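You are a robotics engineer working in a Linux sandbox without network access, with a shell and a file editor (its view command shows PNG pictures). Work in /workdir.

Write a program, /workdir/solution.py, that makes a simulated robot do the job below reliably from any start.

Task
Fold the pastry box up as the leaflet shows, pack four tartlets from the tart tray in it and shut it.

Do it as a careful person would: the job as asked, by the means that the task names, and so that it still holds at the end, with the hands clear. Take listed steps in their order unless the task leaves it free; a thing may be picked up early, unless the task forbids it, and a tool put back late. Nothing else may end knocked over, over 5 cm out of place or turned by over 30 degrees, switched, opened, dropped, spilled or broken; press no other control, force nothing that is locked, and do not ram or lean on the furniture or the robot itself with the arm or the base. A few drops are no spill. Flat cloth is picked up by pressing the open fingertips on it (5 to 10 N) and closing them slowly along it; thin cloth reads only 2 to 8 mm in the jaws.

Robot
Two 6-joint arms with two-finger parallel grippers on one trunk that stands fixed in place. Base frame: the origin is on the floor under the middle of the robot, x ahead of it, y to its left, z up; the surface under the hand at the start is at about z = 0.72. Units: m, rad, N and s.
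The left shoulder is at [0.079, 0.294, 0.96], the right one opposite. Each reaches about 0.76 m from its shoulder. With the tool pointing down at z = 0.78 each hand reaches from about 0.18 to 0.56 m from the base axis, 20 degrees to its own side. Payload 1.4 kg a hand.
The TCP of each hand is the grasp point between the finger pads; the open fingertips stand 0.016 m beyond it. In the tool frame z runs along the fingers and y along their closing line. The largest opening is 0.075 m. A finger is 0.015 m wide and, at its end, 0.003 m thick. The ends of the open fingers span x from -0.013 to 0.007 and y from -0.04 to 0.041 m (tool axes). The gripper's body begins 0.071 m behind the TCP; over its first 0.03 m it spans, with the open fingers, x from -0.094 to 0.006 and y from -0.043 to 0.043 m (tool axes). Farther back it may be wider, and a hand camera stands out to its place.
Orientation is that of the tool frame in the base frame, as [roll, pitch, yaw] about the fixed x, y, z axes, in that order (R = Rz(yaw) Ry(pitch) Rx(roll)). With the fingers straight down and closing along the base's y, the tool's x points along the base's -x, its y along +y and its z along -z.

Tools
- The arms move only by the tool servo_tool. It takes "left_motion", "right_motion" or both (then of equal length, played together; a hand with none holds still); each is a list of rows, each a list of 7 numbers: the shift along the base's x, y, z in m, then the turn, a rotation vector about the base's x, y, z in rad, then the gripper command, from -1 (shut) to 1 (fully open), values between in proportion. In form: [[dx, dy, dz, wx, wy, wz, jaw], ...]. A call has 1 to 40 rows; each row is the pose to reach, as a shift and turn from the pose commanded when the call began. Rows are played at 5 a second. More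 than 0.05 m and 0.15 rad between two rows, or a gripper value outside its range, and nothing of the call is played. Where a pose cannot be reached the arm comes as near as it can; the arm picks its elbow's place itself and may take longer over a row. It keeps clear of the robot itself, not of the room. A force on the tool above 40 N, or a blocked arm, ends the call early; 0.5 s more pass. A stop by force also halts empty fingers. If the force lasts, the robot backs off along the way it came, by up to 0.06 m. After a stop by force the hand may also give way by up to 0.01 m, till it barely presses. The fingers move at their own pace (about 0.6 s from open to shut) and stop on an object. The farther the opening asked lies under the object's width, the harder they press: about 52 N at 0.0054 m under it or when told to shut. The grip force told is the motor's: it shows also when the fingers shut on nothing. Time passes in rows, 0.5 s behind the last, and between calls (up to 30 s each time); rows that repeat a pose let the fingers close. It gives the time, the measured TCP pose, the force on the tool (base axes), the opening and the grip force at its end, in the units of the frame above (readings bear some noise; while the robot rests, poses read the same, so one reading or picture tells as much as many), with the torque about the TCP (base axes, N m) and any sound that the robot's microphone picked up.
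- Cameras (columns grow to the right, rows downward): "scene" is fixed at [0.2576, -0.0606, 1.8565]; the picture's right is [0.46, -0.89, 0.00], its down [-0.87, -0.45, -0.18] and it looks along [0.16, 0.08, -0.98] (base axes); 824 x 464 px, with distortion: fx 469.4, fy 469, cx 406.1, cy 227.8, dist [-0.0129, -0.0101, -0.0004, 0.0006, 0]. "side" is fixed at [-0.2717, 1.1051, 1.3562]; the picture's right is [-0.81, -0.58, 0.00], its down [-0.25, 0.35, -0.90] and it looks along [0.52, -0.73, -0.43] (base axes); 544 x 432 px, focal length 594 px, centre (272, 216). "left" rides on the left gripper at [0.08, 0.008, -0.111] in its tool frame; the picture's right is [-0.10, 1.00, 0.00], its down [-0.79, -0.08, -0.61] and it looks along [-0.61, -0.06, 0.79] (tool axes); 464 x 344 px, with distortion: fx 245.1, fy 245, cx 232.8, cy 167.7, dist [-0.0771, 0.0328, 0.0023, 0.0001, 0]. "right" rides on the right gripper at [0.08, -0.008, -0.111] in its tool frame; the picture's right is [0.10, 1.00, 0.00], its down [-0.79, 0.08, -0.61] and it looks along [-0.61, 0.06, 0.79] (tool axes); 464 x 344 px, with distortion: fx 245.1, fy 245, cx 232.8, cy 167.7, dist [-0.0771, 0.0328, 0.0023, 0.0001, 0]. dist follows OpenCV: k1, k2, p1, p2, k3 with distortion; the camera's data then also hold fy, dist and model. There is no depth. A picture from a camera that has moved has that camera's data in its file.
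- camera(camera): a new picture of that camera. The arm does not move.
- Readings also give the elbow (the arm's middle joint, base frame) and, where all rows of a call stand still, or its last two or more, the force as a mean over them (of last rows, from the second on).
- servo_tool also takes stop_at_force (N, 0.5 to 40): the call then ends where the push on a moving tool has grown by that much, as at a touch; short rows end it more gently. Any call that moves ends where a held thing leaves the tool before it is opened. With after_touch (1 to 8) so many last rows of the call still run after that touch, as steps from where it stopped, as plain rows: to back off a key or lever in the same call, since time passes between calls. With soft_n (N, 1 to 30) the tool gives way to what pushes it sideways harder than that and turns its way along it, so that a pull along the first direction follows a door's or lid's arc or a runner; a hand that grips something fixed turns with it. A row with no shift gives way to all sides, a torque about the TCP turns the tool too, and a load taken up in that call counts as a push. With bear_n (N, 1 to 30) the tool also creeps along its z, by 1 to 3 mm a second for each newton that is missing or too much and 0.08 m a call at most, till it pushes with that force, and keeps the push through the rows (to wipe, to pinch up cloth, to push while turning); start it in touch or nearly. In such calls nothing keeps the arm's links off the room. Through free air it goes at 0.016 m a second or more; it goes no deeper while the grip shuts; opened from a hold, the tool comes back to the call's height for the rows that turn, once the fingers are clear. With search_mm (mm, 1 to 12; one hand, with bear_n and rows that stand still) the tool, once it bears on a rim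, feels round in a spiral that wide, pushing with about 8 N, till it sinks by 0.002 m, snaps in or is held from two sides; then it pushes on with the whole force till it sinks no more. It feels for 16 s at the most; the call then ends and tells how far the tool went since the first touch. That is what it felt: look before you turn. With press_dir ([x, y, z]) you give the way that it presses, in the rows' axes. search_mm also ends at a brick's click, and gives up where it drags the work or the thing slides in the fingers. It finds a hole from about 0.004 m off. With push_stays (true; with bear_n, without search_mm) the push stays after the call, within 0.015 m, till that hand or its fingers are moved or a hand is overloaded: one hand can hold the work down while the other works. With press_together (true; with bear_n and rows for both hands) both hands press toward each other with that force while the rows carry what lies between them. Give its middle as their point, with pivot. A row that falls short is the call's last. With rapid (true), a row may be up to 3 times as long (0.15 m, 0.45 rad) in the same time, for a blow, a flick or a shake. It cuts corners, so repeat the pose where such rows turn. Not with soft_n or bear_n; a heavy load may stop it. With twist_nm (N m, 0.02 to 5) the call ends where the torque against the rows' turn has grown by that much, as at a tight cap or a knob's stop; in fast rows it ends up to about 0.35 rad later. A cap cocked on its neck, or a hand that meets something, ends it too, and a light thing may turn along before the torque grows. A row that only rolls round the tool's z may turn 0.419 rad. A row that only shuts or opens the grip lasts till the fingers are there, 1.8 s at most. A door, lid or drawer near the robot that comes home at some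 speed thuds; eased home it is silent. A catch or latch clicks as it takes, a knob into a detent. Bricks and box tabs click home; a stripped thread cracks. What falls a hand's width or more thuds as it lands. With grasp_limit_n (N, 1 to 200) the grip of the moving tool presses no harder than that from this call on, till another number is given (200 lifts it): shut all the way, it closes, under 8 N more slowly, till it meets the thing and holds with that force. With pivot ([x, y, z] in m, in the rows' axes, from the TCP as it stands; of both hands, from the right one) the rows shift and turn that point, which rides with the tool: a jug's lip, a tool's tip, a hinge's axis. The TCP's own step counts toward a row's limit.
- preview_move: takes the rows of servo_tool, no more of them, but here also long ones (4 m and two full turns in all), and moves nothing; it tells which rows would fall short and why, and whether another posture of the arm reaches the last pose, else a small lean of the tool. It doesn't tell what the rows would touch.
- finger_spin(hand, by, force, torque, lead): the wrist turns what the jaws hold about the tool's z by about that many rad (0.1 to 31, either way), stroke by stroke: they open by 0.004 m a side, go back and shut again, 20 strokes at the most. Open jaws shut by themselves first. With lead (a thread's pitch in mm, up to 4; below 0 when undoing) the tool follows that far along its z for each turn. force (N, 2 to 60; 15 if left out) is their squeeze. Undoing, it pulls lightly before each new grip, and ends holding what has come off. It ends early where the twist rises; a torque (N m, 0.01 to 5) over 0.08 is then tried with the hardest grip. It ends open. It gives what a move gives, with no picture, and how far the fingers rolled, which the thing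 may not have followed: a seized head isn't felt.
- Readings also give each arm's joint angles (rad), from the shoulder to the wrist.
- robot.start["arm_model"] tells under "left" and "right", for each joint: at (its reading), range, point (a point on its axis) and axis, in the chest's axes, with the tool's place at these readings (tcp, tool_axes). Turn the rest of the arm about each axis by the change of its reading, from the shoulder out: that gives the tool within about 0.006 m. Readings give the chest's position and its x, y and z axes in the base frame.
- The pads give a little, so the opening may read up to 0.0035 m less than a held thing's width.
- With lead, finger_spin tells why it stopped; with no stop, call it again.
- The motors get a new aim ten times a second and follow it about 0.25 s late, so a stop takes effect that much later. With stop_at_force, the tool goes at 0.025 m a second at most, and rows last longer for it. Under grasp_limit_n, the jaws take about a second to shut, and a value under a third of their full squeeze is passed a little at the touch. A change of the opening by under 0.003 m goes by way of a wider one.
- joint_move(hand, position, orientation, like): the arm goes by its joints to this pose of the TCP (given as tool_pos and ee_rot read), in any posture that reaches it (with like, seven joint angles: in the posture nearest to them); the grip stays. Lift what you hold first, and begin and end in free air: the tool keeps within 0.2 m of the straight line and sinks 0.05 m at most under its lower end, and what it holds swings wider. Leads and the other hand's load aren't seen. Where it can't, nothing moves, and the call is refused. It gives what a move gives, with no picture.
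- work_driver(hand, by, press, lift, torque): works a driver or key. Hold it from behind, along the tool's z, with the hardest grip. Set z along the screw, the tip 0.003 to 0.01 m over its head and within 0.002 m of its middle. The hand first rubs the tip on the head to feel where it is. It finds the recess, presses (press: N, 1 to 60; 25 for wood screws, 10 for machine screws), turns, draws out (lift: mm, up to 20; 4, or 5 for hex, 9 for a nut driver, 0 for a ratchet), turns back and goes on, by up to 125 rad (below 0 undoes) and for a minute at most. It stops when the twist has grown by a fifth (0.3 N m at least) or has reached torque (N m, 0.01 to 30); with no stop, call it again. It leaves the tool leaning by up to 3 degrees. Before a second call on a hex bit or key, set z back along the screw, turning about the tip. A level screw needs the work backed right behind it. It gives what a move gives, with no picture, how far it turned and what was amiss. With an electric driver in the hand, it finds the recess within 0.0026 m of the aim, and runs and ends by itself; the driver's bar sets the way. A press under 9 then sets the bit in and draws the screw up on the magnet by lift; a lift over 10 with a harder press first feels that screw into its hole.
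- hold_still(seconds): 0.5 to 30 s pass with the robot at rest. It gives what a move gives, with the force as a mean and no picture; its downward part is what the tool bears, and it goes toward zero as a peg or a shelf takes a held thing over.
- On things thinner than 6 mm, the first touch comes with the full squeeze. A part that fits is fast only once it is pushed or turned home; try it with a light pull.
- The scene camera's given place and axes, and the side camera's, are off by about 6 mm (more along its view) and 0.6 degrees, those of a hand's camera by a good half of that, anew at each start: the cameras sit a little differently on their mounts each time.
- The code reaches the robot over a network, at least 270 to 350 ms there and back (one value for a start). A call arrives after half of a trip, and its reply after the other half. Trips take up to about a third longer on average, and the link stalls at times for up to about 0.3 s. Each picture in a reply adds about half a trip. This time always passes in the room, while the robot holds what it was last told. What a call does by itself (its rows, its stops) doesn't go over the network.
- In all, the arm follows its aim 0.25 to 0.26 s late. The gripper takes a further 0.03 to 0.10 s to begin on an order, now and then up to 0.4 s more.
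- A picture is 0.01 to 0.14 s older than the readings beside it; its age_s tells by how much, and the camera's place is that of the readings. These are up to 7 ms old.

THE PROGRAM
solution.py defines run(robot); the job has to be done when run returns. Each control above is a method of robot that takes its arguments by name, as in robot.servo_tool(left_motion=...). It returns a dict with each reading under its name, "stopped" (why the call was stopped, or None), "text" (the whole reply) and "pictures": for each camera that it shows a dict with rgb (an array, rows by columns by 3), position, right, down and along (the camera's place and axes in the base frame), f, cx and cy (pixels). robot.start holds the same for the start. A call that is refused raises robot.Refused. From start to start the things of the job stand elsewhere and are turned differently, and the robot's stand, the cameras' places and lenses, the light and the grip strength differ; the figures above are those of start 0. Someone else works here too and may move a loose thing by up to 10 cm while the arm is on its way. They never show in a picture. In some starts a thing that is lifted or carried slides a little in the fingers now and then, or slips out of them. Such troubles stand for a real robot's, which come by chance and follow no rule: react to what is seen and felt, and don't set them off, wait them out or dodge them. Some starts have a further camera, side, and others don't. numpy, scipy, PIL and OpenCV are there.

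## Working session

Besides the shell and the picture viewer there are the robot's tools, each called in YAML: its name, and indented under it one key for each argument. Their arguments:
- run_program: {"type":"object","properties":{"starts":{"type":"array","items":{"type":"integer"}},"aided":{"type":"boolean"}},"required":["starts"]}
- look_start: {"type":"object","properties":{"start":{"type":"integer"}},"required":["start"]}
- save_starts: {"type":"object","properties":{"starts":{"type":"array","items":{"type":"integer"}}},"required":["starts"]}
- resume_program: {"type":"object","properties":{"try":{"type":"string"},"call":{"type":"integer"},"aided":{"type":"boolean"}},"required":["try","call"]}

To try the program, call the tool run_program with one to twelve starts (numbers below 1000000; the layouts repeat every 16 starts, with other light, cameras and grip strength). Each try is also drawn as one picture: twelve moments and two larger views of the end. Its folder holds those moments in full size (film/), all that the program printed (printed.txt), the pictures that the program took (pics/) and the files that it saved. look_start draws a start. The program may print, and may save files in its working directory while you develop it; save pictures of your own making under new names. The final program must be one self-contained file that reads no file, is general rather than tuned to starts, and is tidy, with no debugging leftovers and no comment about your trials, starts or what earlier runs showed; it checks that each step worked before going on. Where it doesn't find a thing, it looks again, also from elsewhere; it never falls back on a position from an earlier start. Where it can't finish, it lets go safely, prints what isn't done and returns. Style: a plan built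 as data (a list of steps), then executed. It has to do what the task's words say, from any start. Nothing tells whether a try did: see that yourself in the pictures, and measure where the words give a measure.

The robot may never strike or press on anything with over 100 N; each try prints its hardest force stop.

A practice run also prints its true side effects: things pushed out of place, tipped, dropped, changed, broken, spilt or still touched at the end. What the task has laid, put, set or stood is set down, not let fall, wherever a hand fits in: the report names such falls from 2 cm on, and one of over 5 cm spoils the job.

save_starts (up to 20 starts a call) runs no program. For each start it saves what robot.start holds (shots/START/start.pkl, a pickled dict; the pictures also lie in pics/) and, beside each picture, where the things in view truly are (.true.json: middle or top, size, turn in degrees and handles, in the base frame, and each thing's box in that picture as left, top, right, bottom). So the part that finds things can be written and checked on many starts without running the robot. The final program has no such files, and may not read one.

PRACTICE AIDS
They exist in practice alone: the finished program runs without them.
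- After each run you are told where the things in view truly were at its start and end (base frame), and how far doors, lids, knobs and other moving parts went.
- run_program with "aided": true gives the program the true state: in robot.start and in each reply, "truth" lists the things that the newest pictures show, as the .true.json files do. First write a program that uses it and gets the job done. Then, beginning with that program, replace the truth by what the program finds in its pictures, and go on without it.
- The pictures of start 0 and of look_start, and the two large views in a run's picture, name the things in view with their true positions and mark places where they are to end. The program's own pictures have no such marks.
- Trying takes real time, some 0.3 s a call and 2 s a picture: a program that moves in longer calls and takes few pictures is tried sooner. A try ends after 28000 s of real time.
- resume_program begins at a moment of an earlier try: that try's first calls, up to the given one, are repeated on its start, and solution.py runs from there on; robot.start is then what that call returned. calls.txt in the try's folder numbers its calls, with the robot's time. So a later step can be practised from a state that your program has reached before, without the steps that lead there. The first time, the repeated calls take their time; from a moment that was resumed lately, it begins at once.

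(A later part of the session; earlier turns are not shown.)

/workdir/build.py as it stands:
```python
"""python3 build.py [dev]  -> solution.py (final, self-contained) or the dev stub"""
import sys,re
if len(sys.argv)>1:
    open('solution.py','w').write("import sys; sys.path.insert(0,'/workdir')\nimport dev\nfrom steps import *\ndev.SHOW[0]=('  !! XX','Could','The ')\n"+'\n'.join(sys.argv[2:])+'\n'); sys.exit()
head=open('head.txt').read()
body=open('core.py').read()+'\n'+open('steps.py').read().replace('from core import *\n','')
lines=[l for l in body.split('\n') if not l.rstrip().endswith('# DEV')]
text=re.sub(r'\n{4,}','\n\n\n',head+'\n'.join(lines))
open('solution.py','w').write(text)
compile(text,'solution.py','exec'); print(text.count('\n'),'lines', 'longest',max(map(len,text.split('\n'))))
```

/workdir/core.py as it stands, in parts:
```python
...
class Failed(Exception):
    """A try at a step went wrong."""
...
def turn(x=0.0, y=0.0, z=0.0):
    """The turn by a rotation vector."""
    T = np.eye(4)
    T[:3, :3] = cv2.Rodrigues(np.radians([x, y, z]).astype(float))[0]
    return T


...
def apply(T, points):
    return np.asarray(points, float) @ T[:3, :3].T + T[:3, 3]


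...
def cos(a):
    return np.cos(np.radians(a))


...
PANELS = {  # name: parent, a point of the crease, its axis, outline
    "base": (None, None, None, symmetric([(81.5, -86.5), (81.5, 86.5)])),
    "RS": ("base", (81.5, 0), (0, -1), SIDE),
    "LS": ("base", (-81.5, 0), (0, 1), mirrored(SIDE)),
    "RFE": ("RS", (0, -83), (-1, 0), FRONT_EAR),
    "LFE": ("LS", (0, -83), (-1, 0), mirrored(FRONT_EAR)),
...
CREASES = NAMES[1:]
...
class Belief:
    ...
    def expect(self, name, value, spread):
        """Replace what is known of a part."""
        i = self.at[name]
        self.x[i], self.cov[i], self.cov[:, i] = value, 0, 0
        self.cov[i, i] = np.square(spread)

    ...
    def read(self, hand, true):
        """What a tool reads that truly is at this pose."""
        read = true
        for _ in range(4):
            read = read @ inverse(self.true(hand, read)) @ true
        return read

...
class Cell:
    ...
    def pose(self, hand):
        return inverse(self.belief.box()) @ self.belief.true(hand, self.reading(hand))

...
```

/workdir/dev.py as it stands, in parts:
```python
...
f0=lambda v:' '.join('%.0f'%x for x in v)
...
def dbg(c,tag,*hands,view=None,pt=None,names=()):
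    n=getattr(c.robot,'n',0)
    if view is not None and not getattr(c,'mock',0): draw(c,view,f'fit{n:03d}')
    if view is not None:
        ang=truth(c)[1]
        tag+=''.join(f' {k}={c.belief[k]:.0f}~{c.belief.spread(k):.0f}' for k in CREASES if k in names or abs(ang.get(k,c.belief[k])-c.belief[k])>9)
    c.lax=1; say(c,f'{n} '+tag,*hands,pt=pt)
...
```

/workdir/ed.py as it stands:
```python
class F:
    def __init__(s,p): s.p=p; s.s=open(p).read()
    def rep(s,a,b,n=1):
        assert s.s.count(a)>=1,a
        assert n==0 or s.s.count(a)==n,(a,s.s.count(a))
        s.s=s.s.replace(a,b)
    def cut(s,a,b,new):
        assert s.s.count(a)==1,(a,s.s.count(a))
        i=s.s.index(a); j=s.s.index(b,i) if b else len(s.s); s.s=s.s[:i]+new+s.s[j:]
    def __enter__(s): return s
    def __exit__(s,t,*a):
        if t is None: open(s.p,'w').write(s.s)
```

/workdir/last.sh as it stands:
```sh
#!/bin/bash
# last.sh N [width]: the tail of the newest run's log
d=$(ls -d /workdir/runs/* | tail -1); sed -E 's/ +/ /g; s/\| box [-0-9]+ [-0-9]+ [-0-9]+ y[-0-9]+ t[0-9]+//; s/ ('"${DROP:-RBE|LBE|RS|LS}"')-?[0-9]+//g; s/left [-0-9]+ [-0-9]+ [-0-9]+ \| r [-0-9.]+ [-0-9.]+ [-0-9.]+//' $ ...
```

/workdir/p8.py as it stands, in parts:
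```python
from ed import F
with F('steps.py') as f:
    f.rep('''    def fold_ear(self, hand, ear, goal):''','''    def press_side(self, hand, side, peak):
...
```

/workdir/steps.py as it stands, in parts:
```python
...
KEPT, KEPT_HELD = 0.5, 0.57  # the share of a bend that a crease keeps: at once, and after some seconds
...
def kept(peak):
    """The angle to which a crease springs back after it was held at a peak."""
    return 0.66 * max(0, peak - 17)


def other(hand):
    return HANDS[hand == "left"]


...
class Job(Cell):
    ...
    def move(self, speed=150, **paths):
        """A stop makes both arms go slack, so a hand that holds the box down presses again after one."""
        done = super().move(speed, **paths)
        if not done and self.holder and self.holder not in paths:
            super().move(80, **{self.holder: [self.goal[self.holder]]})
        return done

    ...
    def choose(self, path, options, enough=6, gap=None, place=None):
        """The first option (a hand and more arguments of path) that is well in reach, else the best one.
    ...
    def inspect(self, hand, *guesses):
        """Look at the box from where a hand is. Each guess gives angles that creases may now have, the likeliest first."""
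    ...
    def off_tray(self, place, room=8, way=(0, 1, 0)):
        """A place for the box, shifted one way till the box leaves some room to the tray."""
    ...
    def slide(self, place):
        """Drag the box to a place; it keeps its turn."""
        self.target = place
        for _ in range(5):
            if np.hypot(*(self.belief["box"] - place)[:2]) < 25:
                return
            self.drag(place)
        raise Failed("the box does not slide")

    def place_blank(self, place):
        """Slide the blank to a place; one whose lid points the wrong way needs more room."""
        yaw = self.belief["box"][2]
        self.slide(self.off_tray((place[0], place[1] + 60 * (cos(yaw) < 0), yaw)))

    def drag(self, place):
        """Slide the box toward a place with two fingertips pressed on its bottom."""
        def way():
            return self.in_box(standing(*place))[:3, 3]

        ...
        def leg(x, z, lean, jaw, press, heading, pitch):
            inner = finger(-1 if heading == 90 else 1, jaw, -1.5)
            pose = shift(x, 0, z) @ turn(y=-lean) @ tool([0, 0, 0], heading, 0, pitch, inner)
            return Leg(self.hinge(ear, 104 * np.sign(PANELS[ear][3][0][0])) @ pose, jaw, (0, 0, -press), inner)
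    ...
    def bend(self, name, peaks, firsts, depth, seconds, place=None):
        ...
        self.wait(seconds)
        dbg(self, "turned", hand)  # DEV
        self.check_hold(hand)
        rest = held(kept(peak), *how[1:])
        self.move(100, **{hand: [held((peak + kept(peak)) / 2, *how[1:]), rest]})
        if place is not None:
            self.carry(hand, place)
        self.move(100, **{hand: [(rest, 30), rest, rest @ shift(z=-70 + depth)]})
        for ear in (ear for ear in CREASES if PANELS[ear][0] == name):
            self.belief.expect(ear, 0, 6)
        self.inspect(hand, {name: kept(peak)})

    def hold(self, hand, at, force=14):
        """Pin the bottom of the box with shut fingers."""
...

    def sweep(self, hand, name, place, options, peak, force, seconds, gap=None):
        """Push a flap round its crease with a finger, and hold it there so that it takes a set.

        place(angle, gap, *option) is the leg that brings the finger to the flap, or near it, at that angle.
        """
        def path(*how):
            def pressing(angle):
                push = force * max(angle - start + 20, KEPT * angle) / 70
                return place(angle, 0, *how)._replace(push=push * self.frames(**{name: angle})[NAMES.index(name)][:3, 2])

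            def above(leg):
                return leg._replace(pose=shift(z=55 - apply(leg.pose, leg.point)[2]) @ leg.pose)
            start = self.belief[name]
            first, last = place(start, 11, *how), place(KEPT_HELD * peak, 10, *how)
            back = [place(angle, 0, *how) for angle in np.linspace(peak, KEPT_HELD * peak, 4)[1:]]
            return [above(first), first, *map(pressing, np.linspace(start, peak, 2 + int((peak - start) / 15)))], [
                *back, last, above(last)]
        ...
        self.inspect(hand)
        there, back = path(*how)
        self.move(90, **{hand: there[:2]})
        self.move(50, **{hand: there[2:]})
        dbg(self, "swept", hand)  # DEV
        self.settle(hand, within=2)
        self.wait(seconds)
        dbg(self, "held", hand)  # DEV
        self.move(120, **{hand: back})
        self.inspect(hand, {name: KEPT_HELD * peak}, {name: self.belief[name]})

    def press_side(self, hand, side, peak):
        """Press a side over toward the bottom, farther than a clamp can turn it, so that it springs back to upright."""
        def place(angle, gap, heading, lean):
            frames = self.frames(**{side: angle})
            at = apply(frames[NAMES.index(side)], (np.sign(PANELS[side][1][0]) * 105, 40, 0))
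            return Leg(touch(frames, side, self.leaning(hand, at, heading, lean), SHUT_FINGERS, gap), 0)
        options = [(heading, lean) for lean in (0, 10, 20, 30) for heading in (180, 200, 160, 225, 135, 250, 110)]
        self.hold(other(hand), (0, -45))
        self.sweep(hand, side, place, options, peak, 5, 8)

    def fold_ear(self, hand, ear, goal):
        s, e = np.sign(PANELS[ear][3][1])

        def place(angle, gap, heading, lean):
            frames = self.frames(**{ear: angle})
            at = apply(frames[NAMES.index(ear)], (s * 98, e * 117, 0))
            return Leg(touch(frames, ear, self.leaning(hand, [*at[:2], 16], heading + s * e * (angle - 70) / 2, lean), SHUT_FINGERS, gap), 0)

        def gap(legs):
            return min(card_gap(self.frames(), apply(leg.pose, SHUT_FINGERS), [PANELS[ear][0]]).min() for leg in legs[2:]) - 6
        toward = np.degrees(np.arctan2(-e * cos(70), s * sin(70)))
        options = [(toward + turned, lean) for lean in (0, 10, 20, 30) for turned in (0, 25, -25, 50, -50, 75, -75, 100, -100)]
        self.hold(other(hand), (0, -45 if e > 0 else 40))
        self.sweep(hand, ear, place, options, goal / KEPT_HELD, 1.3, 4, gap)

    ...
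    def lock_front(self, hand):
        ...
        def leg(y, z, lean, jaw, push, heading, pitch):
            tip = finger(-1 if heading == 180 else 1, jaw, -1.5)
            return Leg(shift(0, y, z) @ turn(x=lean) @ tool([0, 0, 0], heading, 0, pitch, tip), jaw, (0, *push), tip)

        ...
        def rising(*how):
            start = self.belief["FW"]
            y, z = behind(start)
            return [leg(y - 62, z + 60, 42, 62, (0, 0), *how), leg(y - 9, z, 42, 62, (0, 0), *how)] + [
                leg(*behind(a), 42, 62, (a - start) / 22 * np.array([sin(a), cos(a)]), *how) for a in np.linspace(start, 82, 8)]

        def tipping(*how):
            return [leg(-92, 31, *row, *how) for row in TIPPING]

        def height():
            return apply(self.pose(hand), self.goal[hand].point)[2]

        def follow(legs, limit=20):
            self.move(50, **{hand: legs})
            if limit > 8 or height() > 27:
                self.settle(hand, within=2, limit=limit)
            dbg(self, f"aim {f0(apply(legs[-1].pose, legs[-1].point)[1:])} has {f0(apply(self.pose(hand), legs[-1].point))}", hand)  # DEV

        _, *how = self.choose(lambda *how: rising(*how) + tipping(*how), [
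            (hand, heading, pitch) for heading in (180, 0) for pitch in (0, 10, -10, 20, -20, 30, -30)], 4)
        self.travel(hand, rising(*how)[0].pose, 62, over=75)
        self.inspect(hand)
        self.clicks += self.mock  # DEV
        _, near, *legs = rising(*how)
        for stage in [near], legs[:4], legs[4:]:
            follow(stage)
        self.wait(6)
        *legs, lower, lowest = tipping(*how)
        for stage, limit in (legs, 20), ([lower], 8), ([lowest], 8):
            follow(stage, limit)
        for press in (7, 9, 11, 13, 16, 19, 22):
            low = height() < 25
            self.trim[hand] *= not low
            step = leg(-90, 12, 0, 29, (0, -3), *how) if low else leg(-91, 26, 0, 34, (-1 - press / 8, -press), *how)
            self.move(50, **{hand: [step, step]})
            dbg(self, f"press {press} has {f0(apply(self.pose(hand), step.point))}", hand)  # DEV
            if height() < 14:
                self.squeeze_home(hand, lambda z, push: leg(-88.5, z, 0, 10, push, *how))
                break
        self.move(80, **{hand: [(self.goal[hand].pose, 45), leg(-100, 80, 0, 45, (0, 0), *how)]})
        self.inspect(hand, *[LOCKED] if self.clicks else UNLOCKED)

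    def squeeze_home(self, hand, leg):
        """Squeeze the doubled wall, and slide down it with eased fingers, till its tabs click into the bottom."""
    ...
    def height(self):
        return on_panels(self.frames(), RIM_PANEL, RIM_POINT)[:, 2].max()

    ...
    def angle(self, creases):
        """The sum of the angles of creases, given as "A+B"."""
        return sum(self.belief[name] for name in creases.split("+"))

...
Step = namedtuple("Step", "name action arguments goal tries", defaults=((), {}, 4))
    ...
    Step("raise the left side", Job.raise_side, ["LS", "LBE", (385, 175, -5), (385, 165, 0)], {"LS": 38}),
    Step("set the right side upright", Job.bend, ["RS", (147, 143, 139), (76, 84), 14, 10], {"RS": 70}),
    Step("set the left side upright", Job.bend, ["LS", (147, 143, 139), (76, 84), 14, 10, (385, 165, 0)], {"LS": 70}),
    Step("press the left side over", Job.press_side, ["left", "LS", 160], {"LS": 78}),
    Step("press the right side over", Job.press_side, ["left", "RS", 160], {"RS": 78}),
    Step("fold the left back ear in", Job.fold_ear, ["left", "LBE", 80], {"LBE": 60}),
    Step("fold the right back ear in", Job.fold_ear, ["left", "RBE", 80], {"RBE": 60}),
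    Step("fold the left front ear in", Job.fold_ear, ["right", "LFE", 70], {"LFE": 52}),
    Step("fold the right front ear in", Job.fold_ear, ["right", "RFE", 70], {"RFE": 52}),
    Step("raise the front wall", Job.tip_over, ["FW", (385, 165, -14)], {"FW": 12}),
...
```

resume_program:
  try: "100_start45"
  call: 144
  aided: true

```text
start 45: the program ran to its end; ended at 716 s after 152 calls; force stops 0; side effects: none; picture: runs/102_start45/film.png
truly, at the start (base frame, m): pastry box middle [0.431, 0.116, 0.721], turned -174.0 degrees; tartlet middle [0.642, -0.248, 0.733], turned -40.0 degrees; pastry box inside top [0.431, 0.114, 0.723], turned -174.0 degrees; tartlet middle [0.49, -0.259, 0.733], turned -86.0 degrees; tartlet middle [0.717, -0.235, 0.733], turned -17.0 degrees; tartlet middle [0.566, -0.246, 0.733], turned -63.0 degrees; pastry box right lid wing middle [0.362, -0.1, 0.721], turned to 0.0 degrees (shut 90.0, open 0.0); pastry box lid flap middle [0.461, -0.184, 0.721], turned to 0.0 degrees (shut 90.0, open 0.0); pastry box lid middle [0.452, -0.088, 0.721], turned to 0.0 degrees (shut 90.0, open 0.0); pastry box right side middle [0.332, 0.106, 0.721], turned to 0.0 degrees (shut 90.0, open 0.0); pastry box right back ear middle [0.342, 0.002, 0.721], turned to 0.0 degrees (shut 90.0, open 0.0); pastry box right front ear middle [0.321, 0.211, 0.721], turned to 0.0 degrees (shut 90.0, open 0.0); pastry box left lid wing middle [0.543, -0.082, 0.721], turned to 0.0 degrees (shut 90.0, open 0.0); pastry box back wall middle [0.442, 0.011, 0.721], turned to -0.0 degrees (shut 90.0, open 0.0); tart tray middle [0.604, -0.247, 0.724], turned -86.0 degrees; pastry box front wall middle [0.421, 0.221, 0.721], turned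 to -0.0 degrees (shut 90.0, open 0.0)
truly, at the end (base frame, m): pastry box middle [0.39, 0.182, 0.722], turned -13.0 degrees; tartlet middle [0.642, -0.248, 0.733], turned -40.0 degrees; pastry box inside top [0.39, 0.184, 0.723], turned -13.0 degrees; tartlet middle [0.49, -0.259, 0.733], turned -86.0 degrees; tartlet middle [0.717, -0.235, 0.733], turned -17.0 degrees; tartlet middle [0.566, -0.246, 0.733], turned -63.0 degrees; pump valve middle [0.32, -0.607, 0.73], turned -90.0 degrees; hopper lid middle [0.41, -0.507, 0.736], turned -90.0 degrees; pastry box left lid wing middle [0.348, 0.405, 0.722], turned to 0.5 degrees (shut 90.0, open 0.0); dishcloth middle [0.365, 0.652, 0.725]; seal ring middle [0.395, -0.607, 0.724], turned -90.0 degrees; pastry box lid flap middle [0.457, 0.475, 0.722], turned to 0.1 degrees (shut 90.0, open 0.0); seal ring middle [0.395, -0.682, 0.724], turned -90.0 degrees; pump barrel middle [0.48, -0.607, 0.755], turned -90.0 degrees; pastry box lid middle [0.436, 0.382, 0.721], turned to 0.5 degrees (shut 90.0, open 0.0); pastry box left back ear middle [0.35, 0.279, 0.74], turned to 82.2 degrees (shut 90.0, open 0.0)
truly, parts that move: pastry box right lid wing turns from 90 (shut) to 0 (open) degrees: 0 at the start, 0 to 1.3 on the way, 1.2 at the end; pastry box lid flap turns from 90 (shut) to 0 (open) degrees: 0 at the start, 0 to 0.1 on the way, 0.1 at the end; pastry box lid turns from 90 (shut) to 0 (open) degrees: 0 at the start, -0.4 to 1.8 on the way, 0.5 at the end; pastry box right side turns from 90 (shut) to 0 (open) degrees: 0 at the start, -2.1 to 148 on the way, 89.7 at the end; pastry box right back ear turns from 90 (shut) to 0 (open) degrees: 0 at the start, -37.9 to 158.5 on the way, 81.8 at the end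; pastry box right front ear turns from 90 (shut) to 0 (open) degrees: 0 at the start, -35.3 to 138.8 on the way, 89.4 at the end; pastry box left lid wing turns from 90 (shut) to 0 (open) degrees: 0 at the start, 0 to 0.6 on the way, 0.5 at the end; pastry box back wall turns from 90 (shut) to 0 (open) degrees: -0 at the start, -5.7 to 2.7 on the way, -0.6 at the end
```

```bash
cd /workdir; NOBOX=1 ./last.sh 90 135
```

```text
resumed 100_start45/state_0144.pkl 0.0007
choose right 181 30 38 slack 20
146 see 0.89 RFE=8~2  RFE-10 LFE-1 BW-1 
147 pinned | r -4.5 -51.3 -1.7 F -1 1 13 w0.0 g40  RFE-10 LFE-1 
choose left 180 0 slack 6
149 see 0.76 RFE=8~2 LBE=-0~2  RFE-10 LFE-1 
151 swept | l -65.7 39.0 18.9 F -6 -0 12 w0.0 g38  RFE-10 LFE-4 
155 held | l -60.7 39.0 12.7 F -5 0 13 w0.0 g38  RFE-10 LFE-58 
157 see 0.69 LS=94~13 RFE=8~2 LFE=2~1 LBE=-0~2  RFE-10 LFE-29 
== step 8 press_side ['left', 'LS', 160] call 158 t360  RFE-10 LFE-29 
choose left 180 0 slack 7
160 see 1.00 RFE=8~2 LFE=2~1 LBE=-0~2  RFE-10 LFE-29 
162 swept | l 65.4 42.7 17.9 F 6 1 9 w0.0 g38  RFE-18 LFE-29 
166 held | l 62.6 41.8 15.9 F 3 2 11 w0.0 g38  RFE-35 LFE-29 
168 see 1.00 RS=94~1 RFE=8~2 LFE=2~1  RFE-17 LFE-29 RW1 
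== step 9 press_side ['left', 'RS', 160] call 169 t385  RFE-17 LFE-29 RW1 
choose left -135 0 slack 5
171 see 0.79 RFE=8~2 LFE=2~1 LBE=-0~2  RFE-17 LFE-29 
173 swept | l -64.5 59.9 16.7 F 2 1 -0 w0.0 g38  RFE-17 LFE-29 
177 held | l -55.4 63.4 16.2 F 0 1 -1 w0.0 g38  RFE-17 LFE-29 
179 see 0.97 LS=95~12 RFE=8~2 LFE=2~1 LBE=80~15  RFE-17 LFE-29 
== step 10 fold_ear ['left', 'LBE', 80] call 180 t411  RFE-17 LFE-29 
choose left -120 20 slack 5
182 see 1.00 LS=95~12 RFE=8~2 LFE=2~1  RFE-17 LFE-29 RW1 
184 swept | l 67.7 53.9 25.0 F -2 0 2 w0.0 g38  RFE-17 LFE-29 
188 held | l 58.8 62.0 15.1 F 1 1 1 w0.0 g38  RFE-17 LFE-29 
190 see 0.80 RS=93~1 LS=95~12 RFE=8~2 LFE=2~1 RBE=76~4  RFE-17 LFE-29 
== step 11 fold_ear ['left', 'RBE', 80] call 191 t441  RFE-17 LFE-29 
choose left 181 30 -75 slack 20
195 see 0.79 RS=93~1 RFE=8~2 LFE=1~1  RFE-17 LFE-29 BW-1 LID1 
196 pinned | l 1.8 46.1 1.5 F -1 1 16 w0.0 g38  RFE-17 LFE-29 
choose right 160 10 slack 6
198 see 0.67 RS=93~1 LFE=2~1  LFE-29 
200 swept | r -49.8 -63.4 21.8 F -0 -1 0 w0.2 g40  RFE-17 LFE131 
204 held | r -45.2 -71.3 15.2 F -1 -1 1 w0.2 g40  RFE-17 LFE118 
206 see 0.89 RS=93~1 RFE=7~2 LFE=70~15  RFE-17 LFE68 
== step 12 fold_ear ['right', 'LFE', 70] call 207 t486  RFE-17 LFE68 
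choose right -80 30 slack 6
209 see 0.82 RS=92~1 RFE=8~2  RFE-17 LFE68 
211 swept | r 57.0 -59.2 32.1 F 3 1 -1 w0.2 g40  RFE139 LFE68 
215 held | r 47.2 -63.7 26.1 F 0 1 2 w0.2 g40  RFE133 LFE68 
217 see 0.78 RFE=68~14  RFE77 LFE68 
== step 13 fold_ear ['right', 'RFE', 70] call 218 t520  RFE77 LFE68 
choose left 56 LS 1 0 0 slack 4
222 see 0.92  RFE77 LFE68 BW-1 
223 clamped | l -82.0 -3.1 14.0 F -0 -1 0 w1.8 g52  RFE77 LFE68 BW-1 
226 tipped | l -78.6 -43.6 78.8 F -0 2 4 w2.2 g52  RFE77 LFE74 FW28 WT8 IW5 BW-6 
227 back | l -83.8 9.8 18.1 F 0 -0 4 w2.2 g52  RFE76 LFE69 FW8 WT1 IW1 BW3 
229 see 0.81 FW=9~1  RFE76 LFE69 FW9 WT1 IW1 BW-1 
 !! 229 raise the front wall failed: the fold did not stay
231 found 0.98 scene 386 175 -14  LID1 
choose left 0 slack 35
233 see 0.79  RFE76 LFE69 FW9 WT1 IW1 BW-1 
choose left 56 LS 1 0 0 slack 4
235 see 0.75  RFE76 LFE69 FW9 WT1 IW1 BW-1 
236 clamped | l -80.9 -1.6 12.8 F -1 0 1 w2.3 g52  RFE76 LFE69 FW9 WT1 IW1 BW-1 
239 tipped | l -73.7 -47.5 73.1 F 0 -0 5 w2.3 g51  RFE80 LFE82 FW49 WT1 IW1 BW-5 
240 back | l -80.2 4.1 15.4 F 0 1 2 w2.3 g52  RFE76 LFE79 FW18 WT1 IW1 BW2 
242 see 0.68 LFE=63~12 FW=12~3 WT=12~7  RFE76 LFE79 FW19 WT1 IW1 BW-1 
== step 14 tip_over ['FW'] call 243 t601  RFE76 LFE79 FW19 WT1 IW1 BW-1 
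choose left 125 20 0 -15 1 slack -0
245 see 0.86 LFE=63~12 WT=12~3  RFE76 LFE79 FW19 WT1 IW1 
249 around | l 1.5 -125.6 13.3 F 0 -1 4 w30.1  RFE76 LFE79 FW19 WT1 IW1 BW-1 
250 clamped | l 2.5 -117.4 15.5 F -1 -1 4 w2.2 g52  RFE76 LFE76 FW20 WT15 IW8 BW-2 
251 half | l 1.5 -113.6 3.6 F -1 -2 12 w2.2 g52  RFE76 LFE68 FW2 WT75 IW8 BW-4 
252 turned | l 0.6 -111.7 3.0 F -2 1 13 w2.1 g52  RFE76 LFE68 FW2 WT117 IW8 BW-4 
253 held | l 0.6 -111.8 3.0 F -1 1 13 w2.1 g52  RFE76 LFE68 FW2 WT117 IW8 BW-4 
254 back | l 2.1 -113.3 11.6 F -1 0 -0 w2.1 g52  RFE76 LFE68 FW10 WT84 IW3 BW-2 
256 see 0.84 FW=11~5 WT=70~11 IW=6~11  RFE76 LFE68 FW12 WT68 IW1 BW-2 
choose left 194 30 -75 slack 20
258 see 0.84 IW=10~10  RFE76 LFE68 FW12 WT68 IW1 BW-2 
259 pinned | l -0.6 40.6 -0.8 F -2 1 27 w0.1 g40  RFE76 LFE68 FW12 WT68 
choose right 180 10 slack 13
261 see 0.63 IW=11~8  RFE76 LFE68 FW12 WT68 IW1 
264 aim -128 4 has 1 -128 4 | r -0.4 -104.4 24.7 F 0 -0 1 w62.3  RFE76 LFE68 FW12 WT68 IW1 
268 aim -112 18 has -0 -114 17 | r -1.4 -90.4 36.8 F -1 -3 -3 w62.4 g2  RFE76 LFE72 FW34 WT68 IW1 
270 aim -92 31 has -0 -93 29 | r -1.8 -69.8 49.7 F 1 -6 -1 w62.5 g2  RFE87 LFE90 FW80 WT66 IW1 
275 aim -92 31 has -2 -93 28 | r -3.1 -76.6 41.4 F -2 -5 0 w43.4  RFE91 LFE92 FW84 WT69 IW4 
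279 aim -92 31 has 0 -97 27 | r -1.3 -78.4 33.9 F 2 4 2 w39.2  RFE88 LFE88 FW81 WT90 IW8 
283 aim -92 31 has 0 -96 31 | r -1.4 -78.0 32.7 F -0 -1 6 w37.1  RFE89 LFE89 FW83 WT95 IW13 
284 press 7 has -0 -95 31 | r -1.6 -78.5 31.0 F -1 -1 7 w34.6 g3  RFE89 LFE89 FW83 WT92 IW22 
285 press 9 has 0 -95 22 | r -1.1 -77.6 22.1 F 3 4 5 w33.5  RFE89 LFE89 FW88 WT98 IW28 
 !! 286 stopped in row 3 (right hand): the held thing left the tool; the commanded pose is now the
287 press 11 has 2 -88 26 | r 0.2 -73.6 25.7 F -0 -1 1 w29.5 g2  RFE90 LFE90 FW89 WT97 IW27 
288 press 13 has -0 -99 4 | r -1.6 -82.0 2.9 F 1 1 6 w33.5 g2  RFE89 LFE89 FW89 WT98 IW53 
289 squeezed | r -1.7 -83.6 5.8 F 1 1 -3 w8.3 g52  RFE90 LFE90 FW90 WT72 IW109 
 !! 290 heard: click, click
290 slid | r -2.9 -84.6 1.9 F -0 -2 10 w9.4 g5  RFE90 LFE90 FW89 WT84 IW97 heard: click, click
292 see 0.99 RS=92~4 LS=88~15 RFE=89~15 LFE=89~15 FW=90~1 WT=80~14 IW=97~15  RFE89 LFE90 FW89 WT84 IW95 
== step 15 roll_front [] call 293 t704  RFE89 LFE90 FW89 WT84 IW95 
```

```bash
cd /workdir && cat last.sh; grep -E "swept|held|== step|aim|press|tipped" runs/102_start45/all.txt | sed -E 's/\|.* t[0-9]+ / /; s/ (BW|LID|RW|LW)-?[0-9]+//g' | cut -c1-110
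```

```text
#!/bin/bash
# last.sh N [width]: the tail of the newest run's log
d=$(ls -d /workdir/runs/* | tail -1); sed -E 's/ +/ /g; s/\| box [-0-9]+ [-0-9]+ [-0-9]+ y[-0-9]+ t[0-9]+//; s/ ('"${DROP:-RBE|LBE|RS|LS}"')-?[0-9]+//g; s/left [-0-9]+ [-0-9]+ [-0-9]+ \| r [-0-9.]+ [-0-9.]+ [-0-9.]+//' $d/all.txt | grep -E "${PAT:-.}" | tail -$1 | cut -c1-${2:-120}
151 swept  RS87 LS137 RFE-10 LFE-4 RBE-5 LBE-4 
155 held  RS87 LS154 RFE-10 LFE-58 RBE-5 LBE-58 
== step 8 press_side ['left', 'LS', 160] call 158 t360  RS87 LS91 RFE-10 LFE-29 LBE-29 
162 swept  RS143 LS91 RFE-18 LFE-29 RBE-19 LBE-29 
166 held  RS148 LS91 RFE-35 LFE-29 RBE-38 LBE-29 
== step 9 press_side ['left', 'RS', 160] call 169 t385  RS92 LS91 RFE-17 LFE-29 RBE-5 
173 swept  RS88 LS86 RFE-17 LFE-29 LBE158 
177 held  RS88 LS86 RFE-17 LFE-29 RBE-5 LBE142 
== step 10 fold_ear ['left', 'LBE', 80] call 180 t411  RS88 LS86 RFE-17 LFE-29 LBE82 
184 swept  RS81 LS86 RFE-17 LFE-29 RBE158 LBE82 
188 held  RS81 LS86 RFE-17 LFE-29 RBE145 LBE82 
== step 11 fold_ear ['left', 'RBE', 80] call 191 t441  RS81 LS86 RFE-17 LFE-29 RBE82 LBE82 
200 swept  RS81 LS89 RFE-17 LFE131 RBE82 LBE82 
204 held  RS81 LS89 RFE-17 LFE118 RBE82 LBE82 
== step 12 fold_ear ['right', 'LFE', 70] call 207 t486  RS81 LS89 RFE-17 LFE68 RBE82 LBE82 
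211 swept  RS82 LS89 RFE139 LFE68 RBE82 LBE82 
215 held  RS89 LS89 RFE133 LFE68 RBE82 LBE82 
== step 13 fold_ear ['right', 'RFE', 70] call 218 t520  RS88 LS89 RFE77 LFE68 RBE82 LBE82 
226 tipped  RS86 LS85 RFE77 LFE74 RBE82 LBE82 FW28 WT8 IW5 
239 tipped  RS82 LS85 RFE80 LFE82 RBE82 LBE82 FW49 WT1 IW1 
== step 14 tip_over ['FW'] call 243 t601  RS82 LS89 RFE76 LFE79 RBE82 LBE82 FW19 WT1 IW1 
253 held  RS82 LS88 RFE76 LFE68 RBE82 LBE82 FW2 WT117 IW8 
264 aim -128 4 has 1 -128 4  RS82 LS88 RFE76 LFE68 RBE82 LBE82 FW12 WT68 IW1 
268 aim -112 18 has -0 -114 17  RS82 LS81 RFE76 LFE72 RBE82 LBE82 FW34 WT68 IW1 
270 aim -92 31 has -0 -93 29  RS81 LS78 RFE87 LFE90 RBE82 LBE82 FW80 WT66 IW1 
275 aim -92 31 has -2 -93 28  RS82 LS80 RFE91 LFE92 RBE82 LBE82 FW84 WT69 IW4 
279 aim -92 31 has 0 -97 27  RS87 LS87 RFE88 LFE88 RBE82 LBE82 FW81 WT90 IW8 
283 aim -92 31 has 0 -96 31  RS90 LS90 RFE89 LFE89 RBE82 LBE82 FW83 WT95 IW13 
284 press 7 has -0 -95 31  RS90 LS90 RFE89 LFE89 RBE82 LBE82 FW83 WT92 IW22 
285 press 9 has 0 -95 22  RS90 LS90 RFE89 LFE89 RBE82 LBE82 FW88 WT98 IW28 
  !! 286 stopped in row 3 (right hand): the held thing left the tool; the commanded pose is now the
287 press 11 has 2 -88 26  RS90 LS90 RFE90 LFE90 RBE82 LBE82 FW89 WT97 IW27 
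288 press 13 has -0 -99 4  RS90 LS90 RFE89 LFE89 RBE82 LBE82 FW89 WT98 IW53 
== step 15 roll_front [] call 293 t704  RS90 LS90 RFE89 LFE90 RBE82 LBE82 FW89 WT84 IW95 
```

```bash
cd /workdir && cat > t25.py <<'EOF'
import re,glob,sys
def g(l,n):
    m=re.search(r' '+n+r'(-?\d+)',l.split('| box')[1]) if '| box' in l else None
    return int(m.group(1)) if m else 0
for d in sorted(glob.glob('runs/097_*')+glob.glob('runs/10[0-2]_*')):
    try: L=open(d+'/all.txt').read().split('\n')
    except: continue
    k=0; o=None; curl=''
    for l in L:
        if re.match(r'choose \w+ (125|118|110) ',l): curl=l[7:]
        if re.match(r'\d+ held',l) and g(l,'WT')>60 and g(l,'FW')<30: curl+=f" pk{g(l,'WT')}/{g(l,'IW')}"
        m=re.match(r'\d+ aim (-\d+) (\d+) has',l)
        if m and g(l,'BW')<10:
            if o is None: o=dict(first=l,n=0,press=0,lfe=0,rfe=0); 
            o['n']+=1
            if o['n']==3: o['up']=l
            if o['n']==4: o['tip']=l
        if o:
            o['lfe']=max(o['lfe'],g(l,'LFE')); o['rfe']=max(o['rfe'],g(l,'RFE'))
            m=re.match(r'\d+ press (\d+)',l)
            if m: o['press']=m.group(1)
            if 'squeezed' in l or ' see ' in l:
                u=o.get('up',l); t=o.get('tip',l)
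                print(d[5:].replace('start',''),f"WT{g(o['first'],'WT')} IW{g(o['first'],'IW')} FW{g(o['first'],'FW')} | up FW{g(u,'FW')} R{g(u,'RS')} L{g(u,'LS')} | tip FW{g(t,'FW')} | e{o['rfe']},{o['lfe']} p{o['press']}",'OK' if 'squeezed' in l else 'JAM',curl); o=None; curl=''
EOF
python3 t25.py
```

```text
097_16 WT56 IW1 FW28 | up FW88 R78 L75 | tip FW94 | e111,111 p16 OK left 125 10 0 -15 1 slack 6 pk97/8
097_17 WT60 IW1 FW23 | up FW82 R78 L76 | tip FW86 | e102,102 p11 OK left 125 20 0 -15 1 slack 6 pk104/6
097_22 WT55 IW1 FW24 | up FW84 R81 L73 | tip FW87 | e102,112 p13 OK left 125 20 0 -15 1 slack 5 pk96/8
097_22 WT76 IW103 FW89 | up FW89 R88 L88 | tip FW89 | e90,90 p7 OK 
097_25 WT66 IW1 FW16 | up FW89 R78 L75 | tip FW90 | e103,109 p11 OK left 125 20 0 -15 1 slack 6 pk112/5
097_30 WT67 IW1 FW16 | up FW85 R76 L74 | tip FW92 | e105,111 p13 OK left 125 20 0 -15 1 slack 2 pk115/7
100_32 WT59 IW1 FW30 | up FW85 R80 L75 | tip FW93 | e104,108 p13 OK left 125 10 0 -15 1 slack 4 pk102/5
100_34 WT65 IW1 FW20 | up FW84 R77 L75 | tip FW91 | e104,108 p9 OK left 125 20 0 -15 1 slack 6 pk111/5
100_35 WT58 IW1 FW21 | up FW87 R78 L74 | tip FW93 | e108,112 p13 OK left 125 20 0 -15 1 slack 6 pk101/8
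100_36 WT68 IW1 FW17 | up FW82 R77 L75 | tip FW88 | e102,108 p16 OK left 125 20 0 -15 1 slack 3 pk117/7
100_37 WT55 IW1 FW17 | up FW85 R76 L74 | tip FW82 | e91,92 p22 JAM right 110 20 -10 0 -1 slack -1 pk95/3
100_37 WT56 IW23 FW28 | up FW73 R78 L75 | tip FW52 | e85,102 p22 JAM 
100_37 WT32 IW56 FW41 | up FW76 R77 L75 | tip FW56 | e88,111 p22 JAM 
100_37 WT22 IW62 FW44 | up FW78 R77 L77 | tip FW54 | e86,95 p22 JAM 
100_39 WT51 IW1 FW28 | up FW83 R78 L74 | tip FW92 | e105,111 p22 JAM left 125 20 0 -15 1 slack 0
100_39 WT44 IW7 FW45 | up FW79 R82 L75 | tip FW86 | e98,100 p7 OK 
100_40 WT59 IW1 FW17 | up FW85 R78 L70 | tip FW90 | e104,124 p22 JAM left 125 20 0 -15 1 slack 4 pk102/9
100_40 WT59 IW6 FW52 | up FW77 R85 L70 | tip FW82 | e101,127 p22 JAM 
100_40 WT56 IW8 FW48 | up FW77 R86 L71 | tip FW81 | e103,125 p22 JAM 
100_42 WT68 IW1 FW15 | up FW86 R78 L74 | tip FW89 | e102,110 p13 OK left 125 20 0 -15 1 slack 4 pk116/7
100_43 WT60 IW0 FW27 | up FW81 R81 L73 | tip FW88 | e99,109 p16 OK left 125 20 0 -15 1 slack 4 pk103/0
100_44 WT54 IW1 FW25 | up FW78 R82 L74 | tip FW87 | e101,102 p7 OK left 125 20 0 -15 1 slack 4 pk95/9
100_45 WT50 IW1 FW24 | up FW84 R77 L74 | tip FW92 | e104,111 p22 JAM right 110 10 -10 0 -1 slack -1 pk87/5
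100_45 WT44 IW12 FW46 | up FW72 R81 L74 | tip FW62 | e89,89 p7 OK 
100_45 WT27 IW5 FW52 | up FW76 R77 L71 | tip FW48 | e88,88 p7 OK 
100_45 WT27 IW4 FW48 | up FW71 R74 L68 | tip FW47 | e88,87 p7 OK 
100_47 WT58 IW1 FW17 | up FW85 R78 L74 | tip FW90 | e102,111 p11 OK left 125 20 0 -15 1 slack 5 pk100/10
101_40 WT66 IW1 FW15 | up FW83 R78 L70 | tip FW82 | e103,126 p7 OK left 125 20 0 -15 1 slack 4 pk113/6
101_40 WT35 IW0 FW48 | up FW76 R82 L69 | tip FW60 | e90,91 p7 OK 
101_40 WT33 IW0 FW52 | up FW78 R80 L67 | tip FW64 | e91,92 p7 OK 
101_40 WT33 IW0 FW52 | up FW73 R80 L66 | tip FW62 | e90,92 p7 OK 
102_45 WT68 IW1 FW12 | up FW80 R81 L78 | tip FW84 | e91,92 p13 OK left 125 20 0 -15 1 slack -0 pk117/8
```

```bash
cd /workdir && cat > p9.py <<'EOF'
from ed import F
with F('steps.py') as f:
    f.cut('''        *legs, lower, lowest = tipping(*how)''','''        self.move(80, **{hand: [(self.goal[hand].pose, 45), leg(-100, 80''','''        if tip(tipping(*how), (7, 9, 11, 13, 15)) or tip(tipping(*how)[2:], (7, 10, 13, 16, 19, 22)):
            self.squeeze_home(hand, lambda z, push: leg(-88.5, z, 0, 10, push, *how))
''')
    f.rep('''        _, *how = self.choose(lambda *how: rising(*how) + tipping(*how), [''','''        def tip(legs, presses):
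            """Roll the inner finger down on the inner wall, and press till that gives way. Returns whether it did."""
            for stage, limit in (legs[:-2], 20), (legs[-2:-1], 8), (legs[-1:], 8):
                follow(stage, limit)
            for press in presses:
                for low in (False, True, True):
                    if low == (height() < 25) and height() >= 14:
                        self.trim[hand] *= not low
                        step = leg(-90, 12, 0, 29, (0, -3), *how) if low else leg(-91, 26, 0, 34, (-1 - press / 8, -press), *how)
                        self.move(50, **{hand: [step, step]})
                        dbg(self, f"press {press * (not low)} has {f0(apply(self.pose(hand), step.point))}", hand)  # DEV
                if height() < 14:
                    return True
            return height() < 20
        _, *how = self.choose(lambda *how: rising(*how) + tipping(*how), [''')
    f.rep('''        self.hold(other(hand), (0, -45))
        self.sweep(hand, side, place, options, peak, 5, 8)
''','''        self.hold(other(hand), (0, -45))
        self.sweep(hand, side, place, options, peak, 5, 8)
''')
    f.rep('''["left", "LS", 160]''','''["left", "LS", 153]''')
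    f.rep('''["left", "RS", 160]''','''["left", "RS", 153]''')
    f.rep('''{"LS": 78}''','''{"LS": 74}''')
    f.rep('''{"RS": 78}''','''{"RS": 74}''')
    f.rep('''["right", "LFE", 70], {"LFE": 52}''','''["right", "LFE", 78], {"LFE": 58}''')
    f.rep('''["right", "RFE", 70], {"RFE": 52}''','''["right", "RFE", 76], {"RFE": 58}''')
    f.rep('''["RS", (147, 143, 139), (76, 84), 14, 10], {"RS": 70}''','''["RS", (138, 132, 126), (76, 84), 14, 3], {"RS": 60}''')
    f.rep('''["LS", (147, 143, 139), (76, 84), 14, 10, (385, 165, 0)], {"LS": 70}''','''["LS", (138, 132, 126), (76, 84), 14, 3, (385, 165, 0)], {"LS": 60}''')
    f.rep('''Step("set the right side upright"''','''Step("bend the right side in"''')
    f.rep('''Step("set the left side upright"''','''Step("bend the left side in"''')
    f.rep('''Step("press the left side over"''','''Step("set the left side upright"''')
    f.rep('''Step("press the right side over"''','''Step("set the right side upright"''')
    # ears that were levered back
    f.rep('''        self.hold(other(hand), (0, -45 if e > 0 else 40))
        self.sweep(hand, ear, place, options, goal / KEPT_HELD, 1.3, 4, gap)''','''        self.hold(other(hand), (0, -45 if e > 0 else 40))
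        self.sweep(hand, ear, place, options, goal / KEPT_HELD, 1.3, 4, gap, early=20)''')
    f.rep('''peak, force, seconds, gap=None):''','''peak, force, seconds, gap=None, early=0):''')
    f.rep('''            first, last = place(start, 11, *how), place(KEPT_HELD * peak, 10, *how)''','''            first, last = place(start - early, 11, *how), place(KEPT_HELD * peak, 10, *how)''')
    f.rep('''        place(angle, gap, *option) is the leg that brings the finger to the flap, or near it, at that angle.
''','''        place(angle, gap, *option) is the leg that brings the finger to the flap, or near it, at that angle.
        The finger comes down early by an angle, where the flap may stand farther back than it seems.
''')
    f.rep('''        """Drag the box to a place; it keeps its turn."""
        self.target = place
        for _ in range(5):
            if np.hypot(*(self.belief["box"] - place)[:2]) < 25:
                return
            self.drag(place)
        raise Failed("the box does not slide")
''','''        """Drag the box to a place; it keeps its turn. Returns whether it got there."""
        self.target = place
        for _ in range(4):
            if np.hypot(*(self.belief["box"] - place)[:2]) >= 25:
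                self.drag(place)
        return np.hypot(*(self.belief["box"] - place)[:2]) < 25
''')
    f.rep('''        self.slide(self.off_tray((place[0], place[1] + 60 * (cos(yaw) < 0), yaw)))''','''        if not self.slide(self.off_tray((place[0], place[1] + 60 * (cos(yaw) < 0), yaw))):
            raise Failed("the blank does not slide")''')
EOF
python3 p9.py; grep -n "def expect" -A12 core.py; grep -n "def loosen" -A8 core.py; grep -n "def see_box" -A62 core.py | cut -c1-160
```

```text
442:    def expect(self, name, value, spread):
443-        """Replace what is known of a part."""
444-        i = self.at[name]
445-        self.x[i], self.cov[i], self.cov[:, i] = value, 0, 0
446-        self.cov[i, i] = np.square(spread)
447-
448-    def loosen(self, name, spread):
449-        self.cov[self.at[name], self.at[name]] += np.square(spread)
450-
451-    def box(self):
452-        return standing(*self["box"])
453-
454-    def panels(self):
448:    def loosen(self, name, spread):
449-        self.cov[self.at[name], self.at[name]] += np.square(spread)
450-
451-    def box(self):
452-        return standing(*self["box"])
453-
454-    def panels(self):
455-        return self.box() @ panel_frames(self.x[-len(CREASES):])
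456-
508:    def see_box(self, view, wide=False):
509-        """Fit the card's outline to a picture. Returns the share of it that fits; a poor fit is dropped."""
510-        prior, names = self.x.copy(), [view.camera, "box"] + CREASES
511-        if view.tool is not None:
512-            names += [view.camera + " joints", view.camera + " sag", "play"]
513-
514-        def frames():
515-            return inverse(self.eye(view)) @ self.panels()
516-        card, share = card_map(view, frames()), 0.0
517-        if wide:
518-            panel, points, uv, _ = silhouette(view, frames())
519-            aim = uv + coarse_shift(view, card, frames())
520-            for _ in range(2 if len(uv) else 0):
521-                self.correct(prior, names, lambda: (view.pixels(on_panels(frames(), panel, points)) - aim).ravel(), 30, 99)
522-        for reach in (30, 20, 20, 12, 8, 5, 3) if wide else (20, 12, 8, 5, 3):
523-            panel, points, uv, normal = silhouette(view, frames())
524-            if len(uv) < 15:
525-                break
526-            edge, found, in_view = find_edges(card, uv, normal, reach)
527-            if found.sum() < 15:
528-                break
529-
530-            def residuals():
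531-                return ((view.pixels(on_panels(frames(), panel, points)) - edge) * normal).sum(1)[found]
532-            for _ in range(2):
533-                cov = self.correct(prior, names, residuals, max(2.0, 0.4 * reach), max(1.2, 0.3 * reach))
534-        else:
535-            share = (abs(residuals()) < 1.5).sum() / max((in_view | found).sum(), 25)
536-        if share < 0.5:
537-            self.x = prior
538-        else:
539-            self.cov = cov
540-            self.expect("play", *self.PARTS["play"])
541-            if view.tool is not None:
542-                self.loosen(view.camera + " joints", 0.06)
543-        return share
544-
545-    def find_box(self, view):
546-        """Search a whole picture for the box. Returns the share that fits, and the new belief.
547-
548-        A flat blank may lie either way round. A folded box looks much alike from all sides, and is taken to keep its turn.
549-        """
550-        rows, fits = search_box(view, self.eye(view), panel_frames(self.x[-len(CREASES):]), self["box"][:2]), []
551-        if self["LS"] > 30:
552-            rows = rows[cos(rows[:, 3] - self["box"][2]) > 0.75]
553-        best = rows[rows[:, 0].argmax()]
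554-        for row in [best, *sorted(rows[cos(rows[:, 3] - best[3]) < 0], key=lambda row: row[0])[-1:]]:
555-            belief = copy.deepcopy(self)
556-            belief.expect("box", row[1:], [12, 12, 4])
557-            fits.append((belief.see_box(view) * max(0, row[0]) / max(1, best[0]), belief))
558-        return max(fits, key=lambda fit: fit[0])
559-
560-
561-# ------------------------------------------------------------------ driving the robot
562-
563-def finger(side, opening, x=0.0):
564-    """The end of a finger's inner face in the tool frame; side is the sign of its y."""
565-    return np.array([x, side * opening / 2, 16.0])
566-
567-
568-def finger_points(side, opening):
569-    """Points on a finger's faces in the tool frame, from its end up."""
570-    return np.array([(x, side * (opening / 2 + y), 16 - h) for h in np.arange(0, 70, 2.0)
```

```bash
cd /workdir && cat > p10.py <<'EOF'
from ed import F
with F('steps.py') as f:
    f.rep('''["RS", (138, 132, 126)''','''["RS", (141, 136, 130)''')
    f.rep('''["LS", (138, 132, 126)''','''["LS", (141, 136, 130)''')
    f.rep('''        for ear in (ear for ear in CREASES if PANELS[ear][0] == name):
            self.belief.expect(ear, 0, 6)
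        self.inspect(hand, {name: kept(peak)})''','''        for ear in ears(name):
            self.belief.expect(ear, 4, 8)
        self.inspect(hand, {name: kept(peak) - 3})''')
    f.rep('''        self.move(120, **{hand: back})
        self.inspect(hand, {name: KEPT_HELD * peak}, {name: self.belief[name]})
''','''        self.move(120, **{hand: back})
        for ear in ears(name):
            self.belief.expect(ear, -10, 6)
        self.inspect(hand, {name: KEPT_HELD * peak}, {name: self.belief[name]})
''')
    f.rep('''def other(hand):''','''def ears(side):
    return [name for name in CREASES if PANELS[name][0] == side]


def other(hand):''')
EOF
python3 p10.py; python3 build.py dev && time python3 mock.py 5 2>&1 | grep -E "^==|Could|!!|Error|slack -" | cut -c1-110 | tail -32
```

```text
!! line [1150, 1094, 708, 768, 69] {'reach right': -4} {'right': array([48., 66., 37., 74., 90., 62.])}
!! line [1150, 1094, 617, 128, 160, 149, 69] {'reach right': -4} {'right': array([-46.,  13.,  94.,  72.,  90.
!! line [1150, 1094, 1055, 1039, 69] {'arms': -17} {}
!! line [1150, 1094, 1055, 1039, 69] {'arms': -18} {}
!! line [1150, 1094, 1055, 1042, 69] {'arms': -18} {}
!! line [1150, 1094, 1055, 1042, 69] {'arms': -10} {}
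!! line [1150, 1094, 1055, 1042, 69] {'arms': -10} {}
!! line [1150, 1094, 1055, 1039, 69] {'arms': -2} {}
== step 0 find_things [] call 4 t0
== step 1 calibrate ['left'] call 16 t0
== step 2 place_blank [] call 22 t0
== step 3 calibrate ['right'] call 35 t0
== step 4 raise_side ['RS', 'RBE'] call 60 t0
== step 5 raise_side ['LS', 'LBE'] call 89 t0
== step 6 bend ['RS', 14, 3] call 98 t0
== step 7 bend ['LS', 14, 3] call 108 t0
== step 8 press_side ['left', 'LS', 153] call 123 t0
== step 9 press_side ['left', 'RS', 153] call 134 t0
== step 10 fold_ear ['left', 'LBE', 80] call 145 t0
== step 11 fold_ear ['left', 'RBE', 80] call 156 t0
== step 12 fold_ear ['right', 'LFE', 78] call 172 t0
== step 13 fold_ear ['right', 'RFE', 76] call 183 t0
== step 14 tip_over ['FW'] call 195 t0
== step 15 roll_front [] call 225 t0
== step 16 tip_over ['BW'] call 237 t0
== step 17 raise_lid [] call 255 t0
== step 18 fold_wing ['RW'] call 274 t0
== step 19 fold_wing ['LW'] call 297 t0
== step 20 fold_tuck [] call 307 t0
== step 21 bring_to_tray [] call 313 t0
== step 22 pack [4] call 325 t0
== step 23 shut [] call 377 t0
real	1m6.449s
user	1m2.098s
sys	0m4.346s
```

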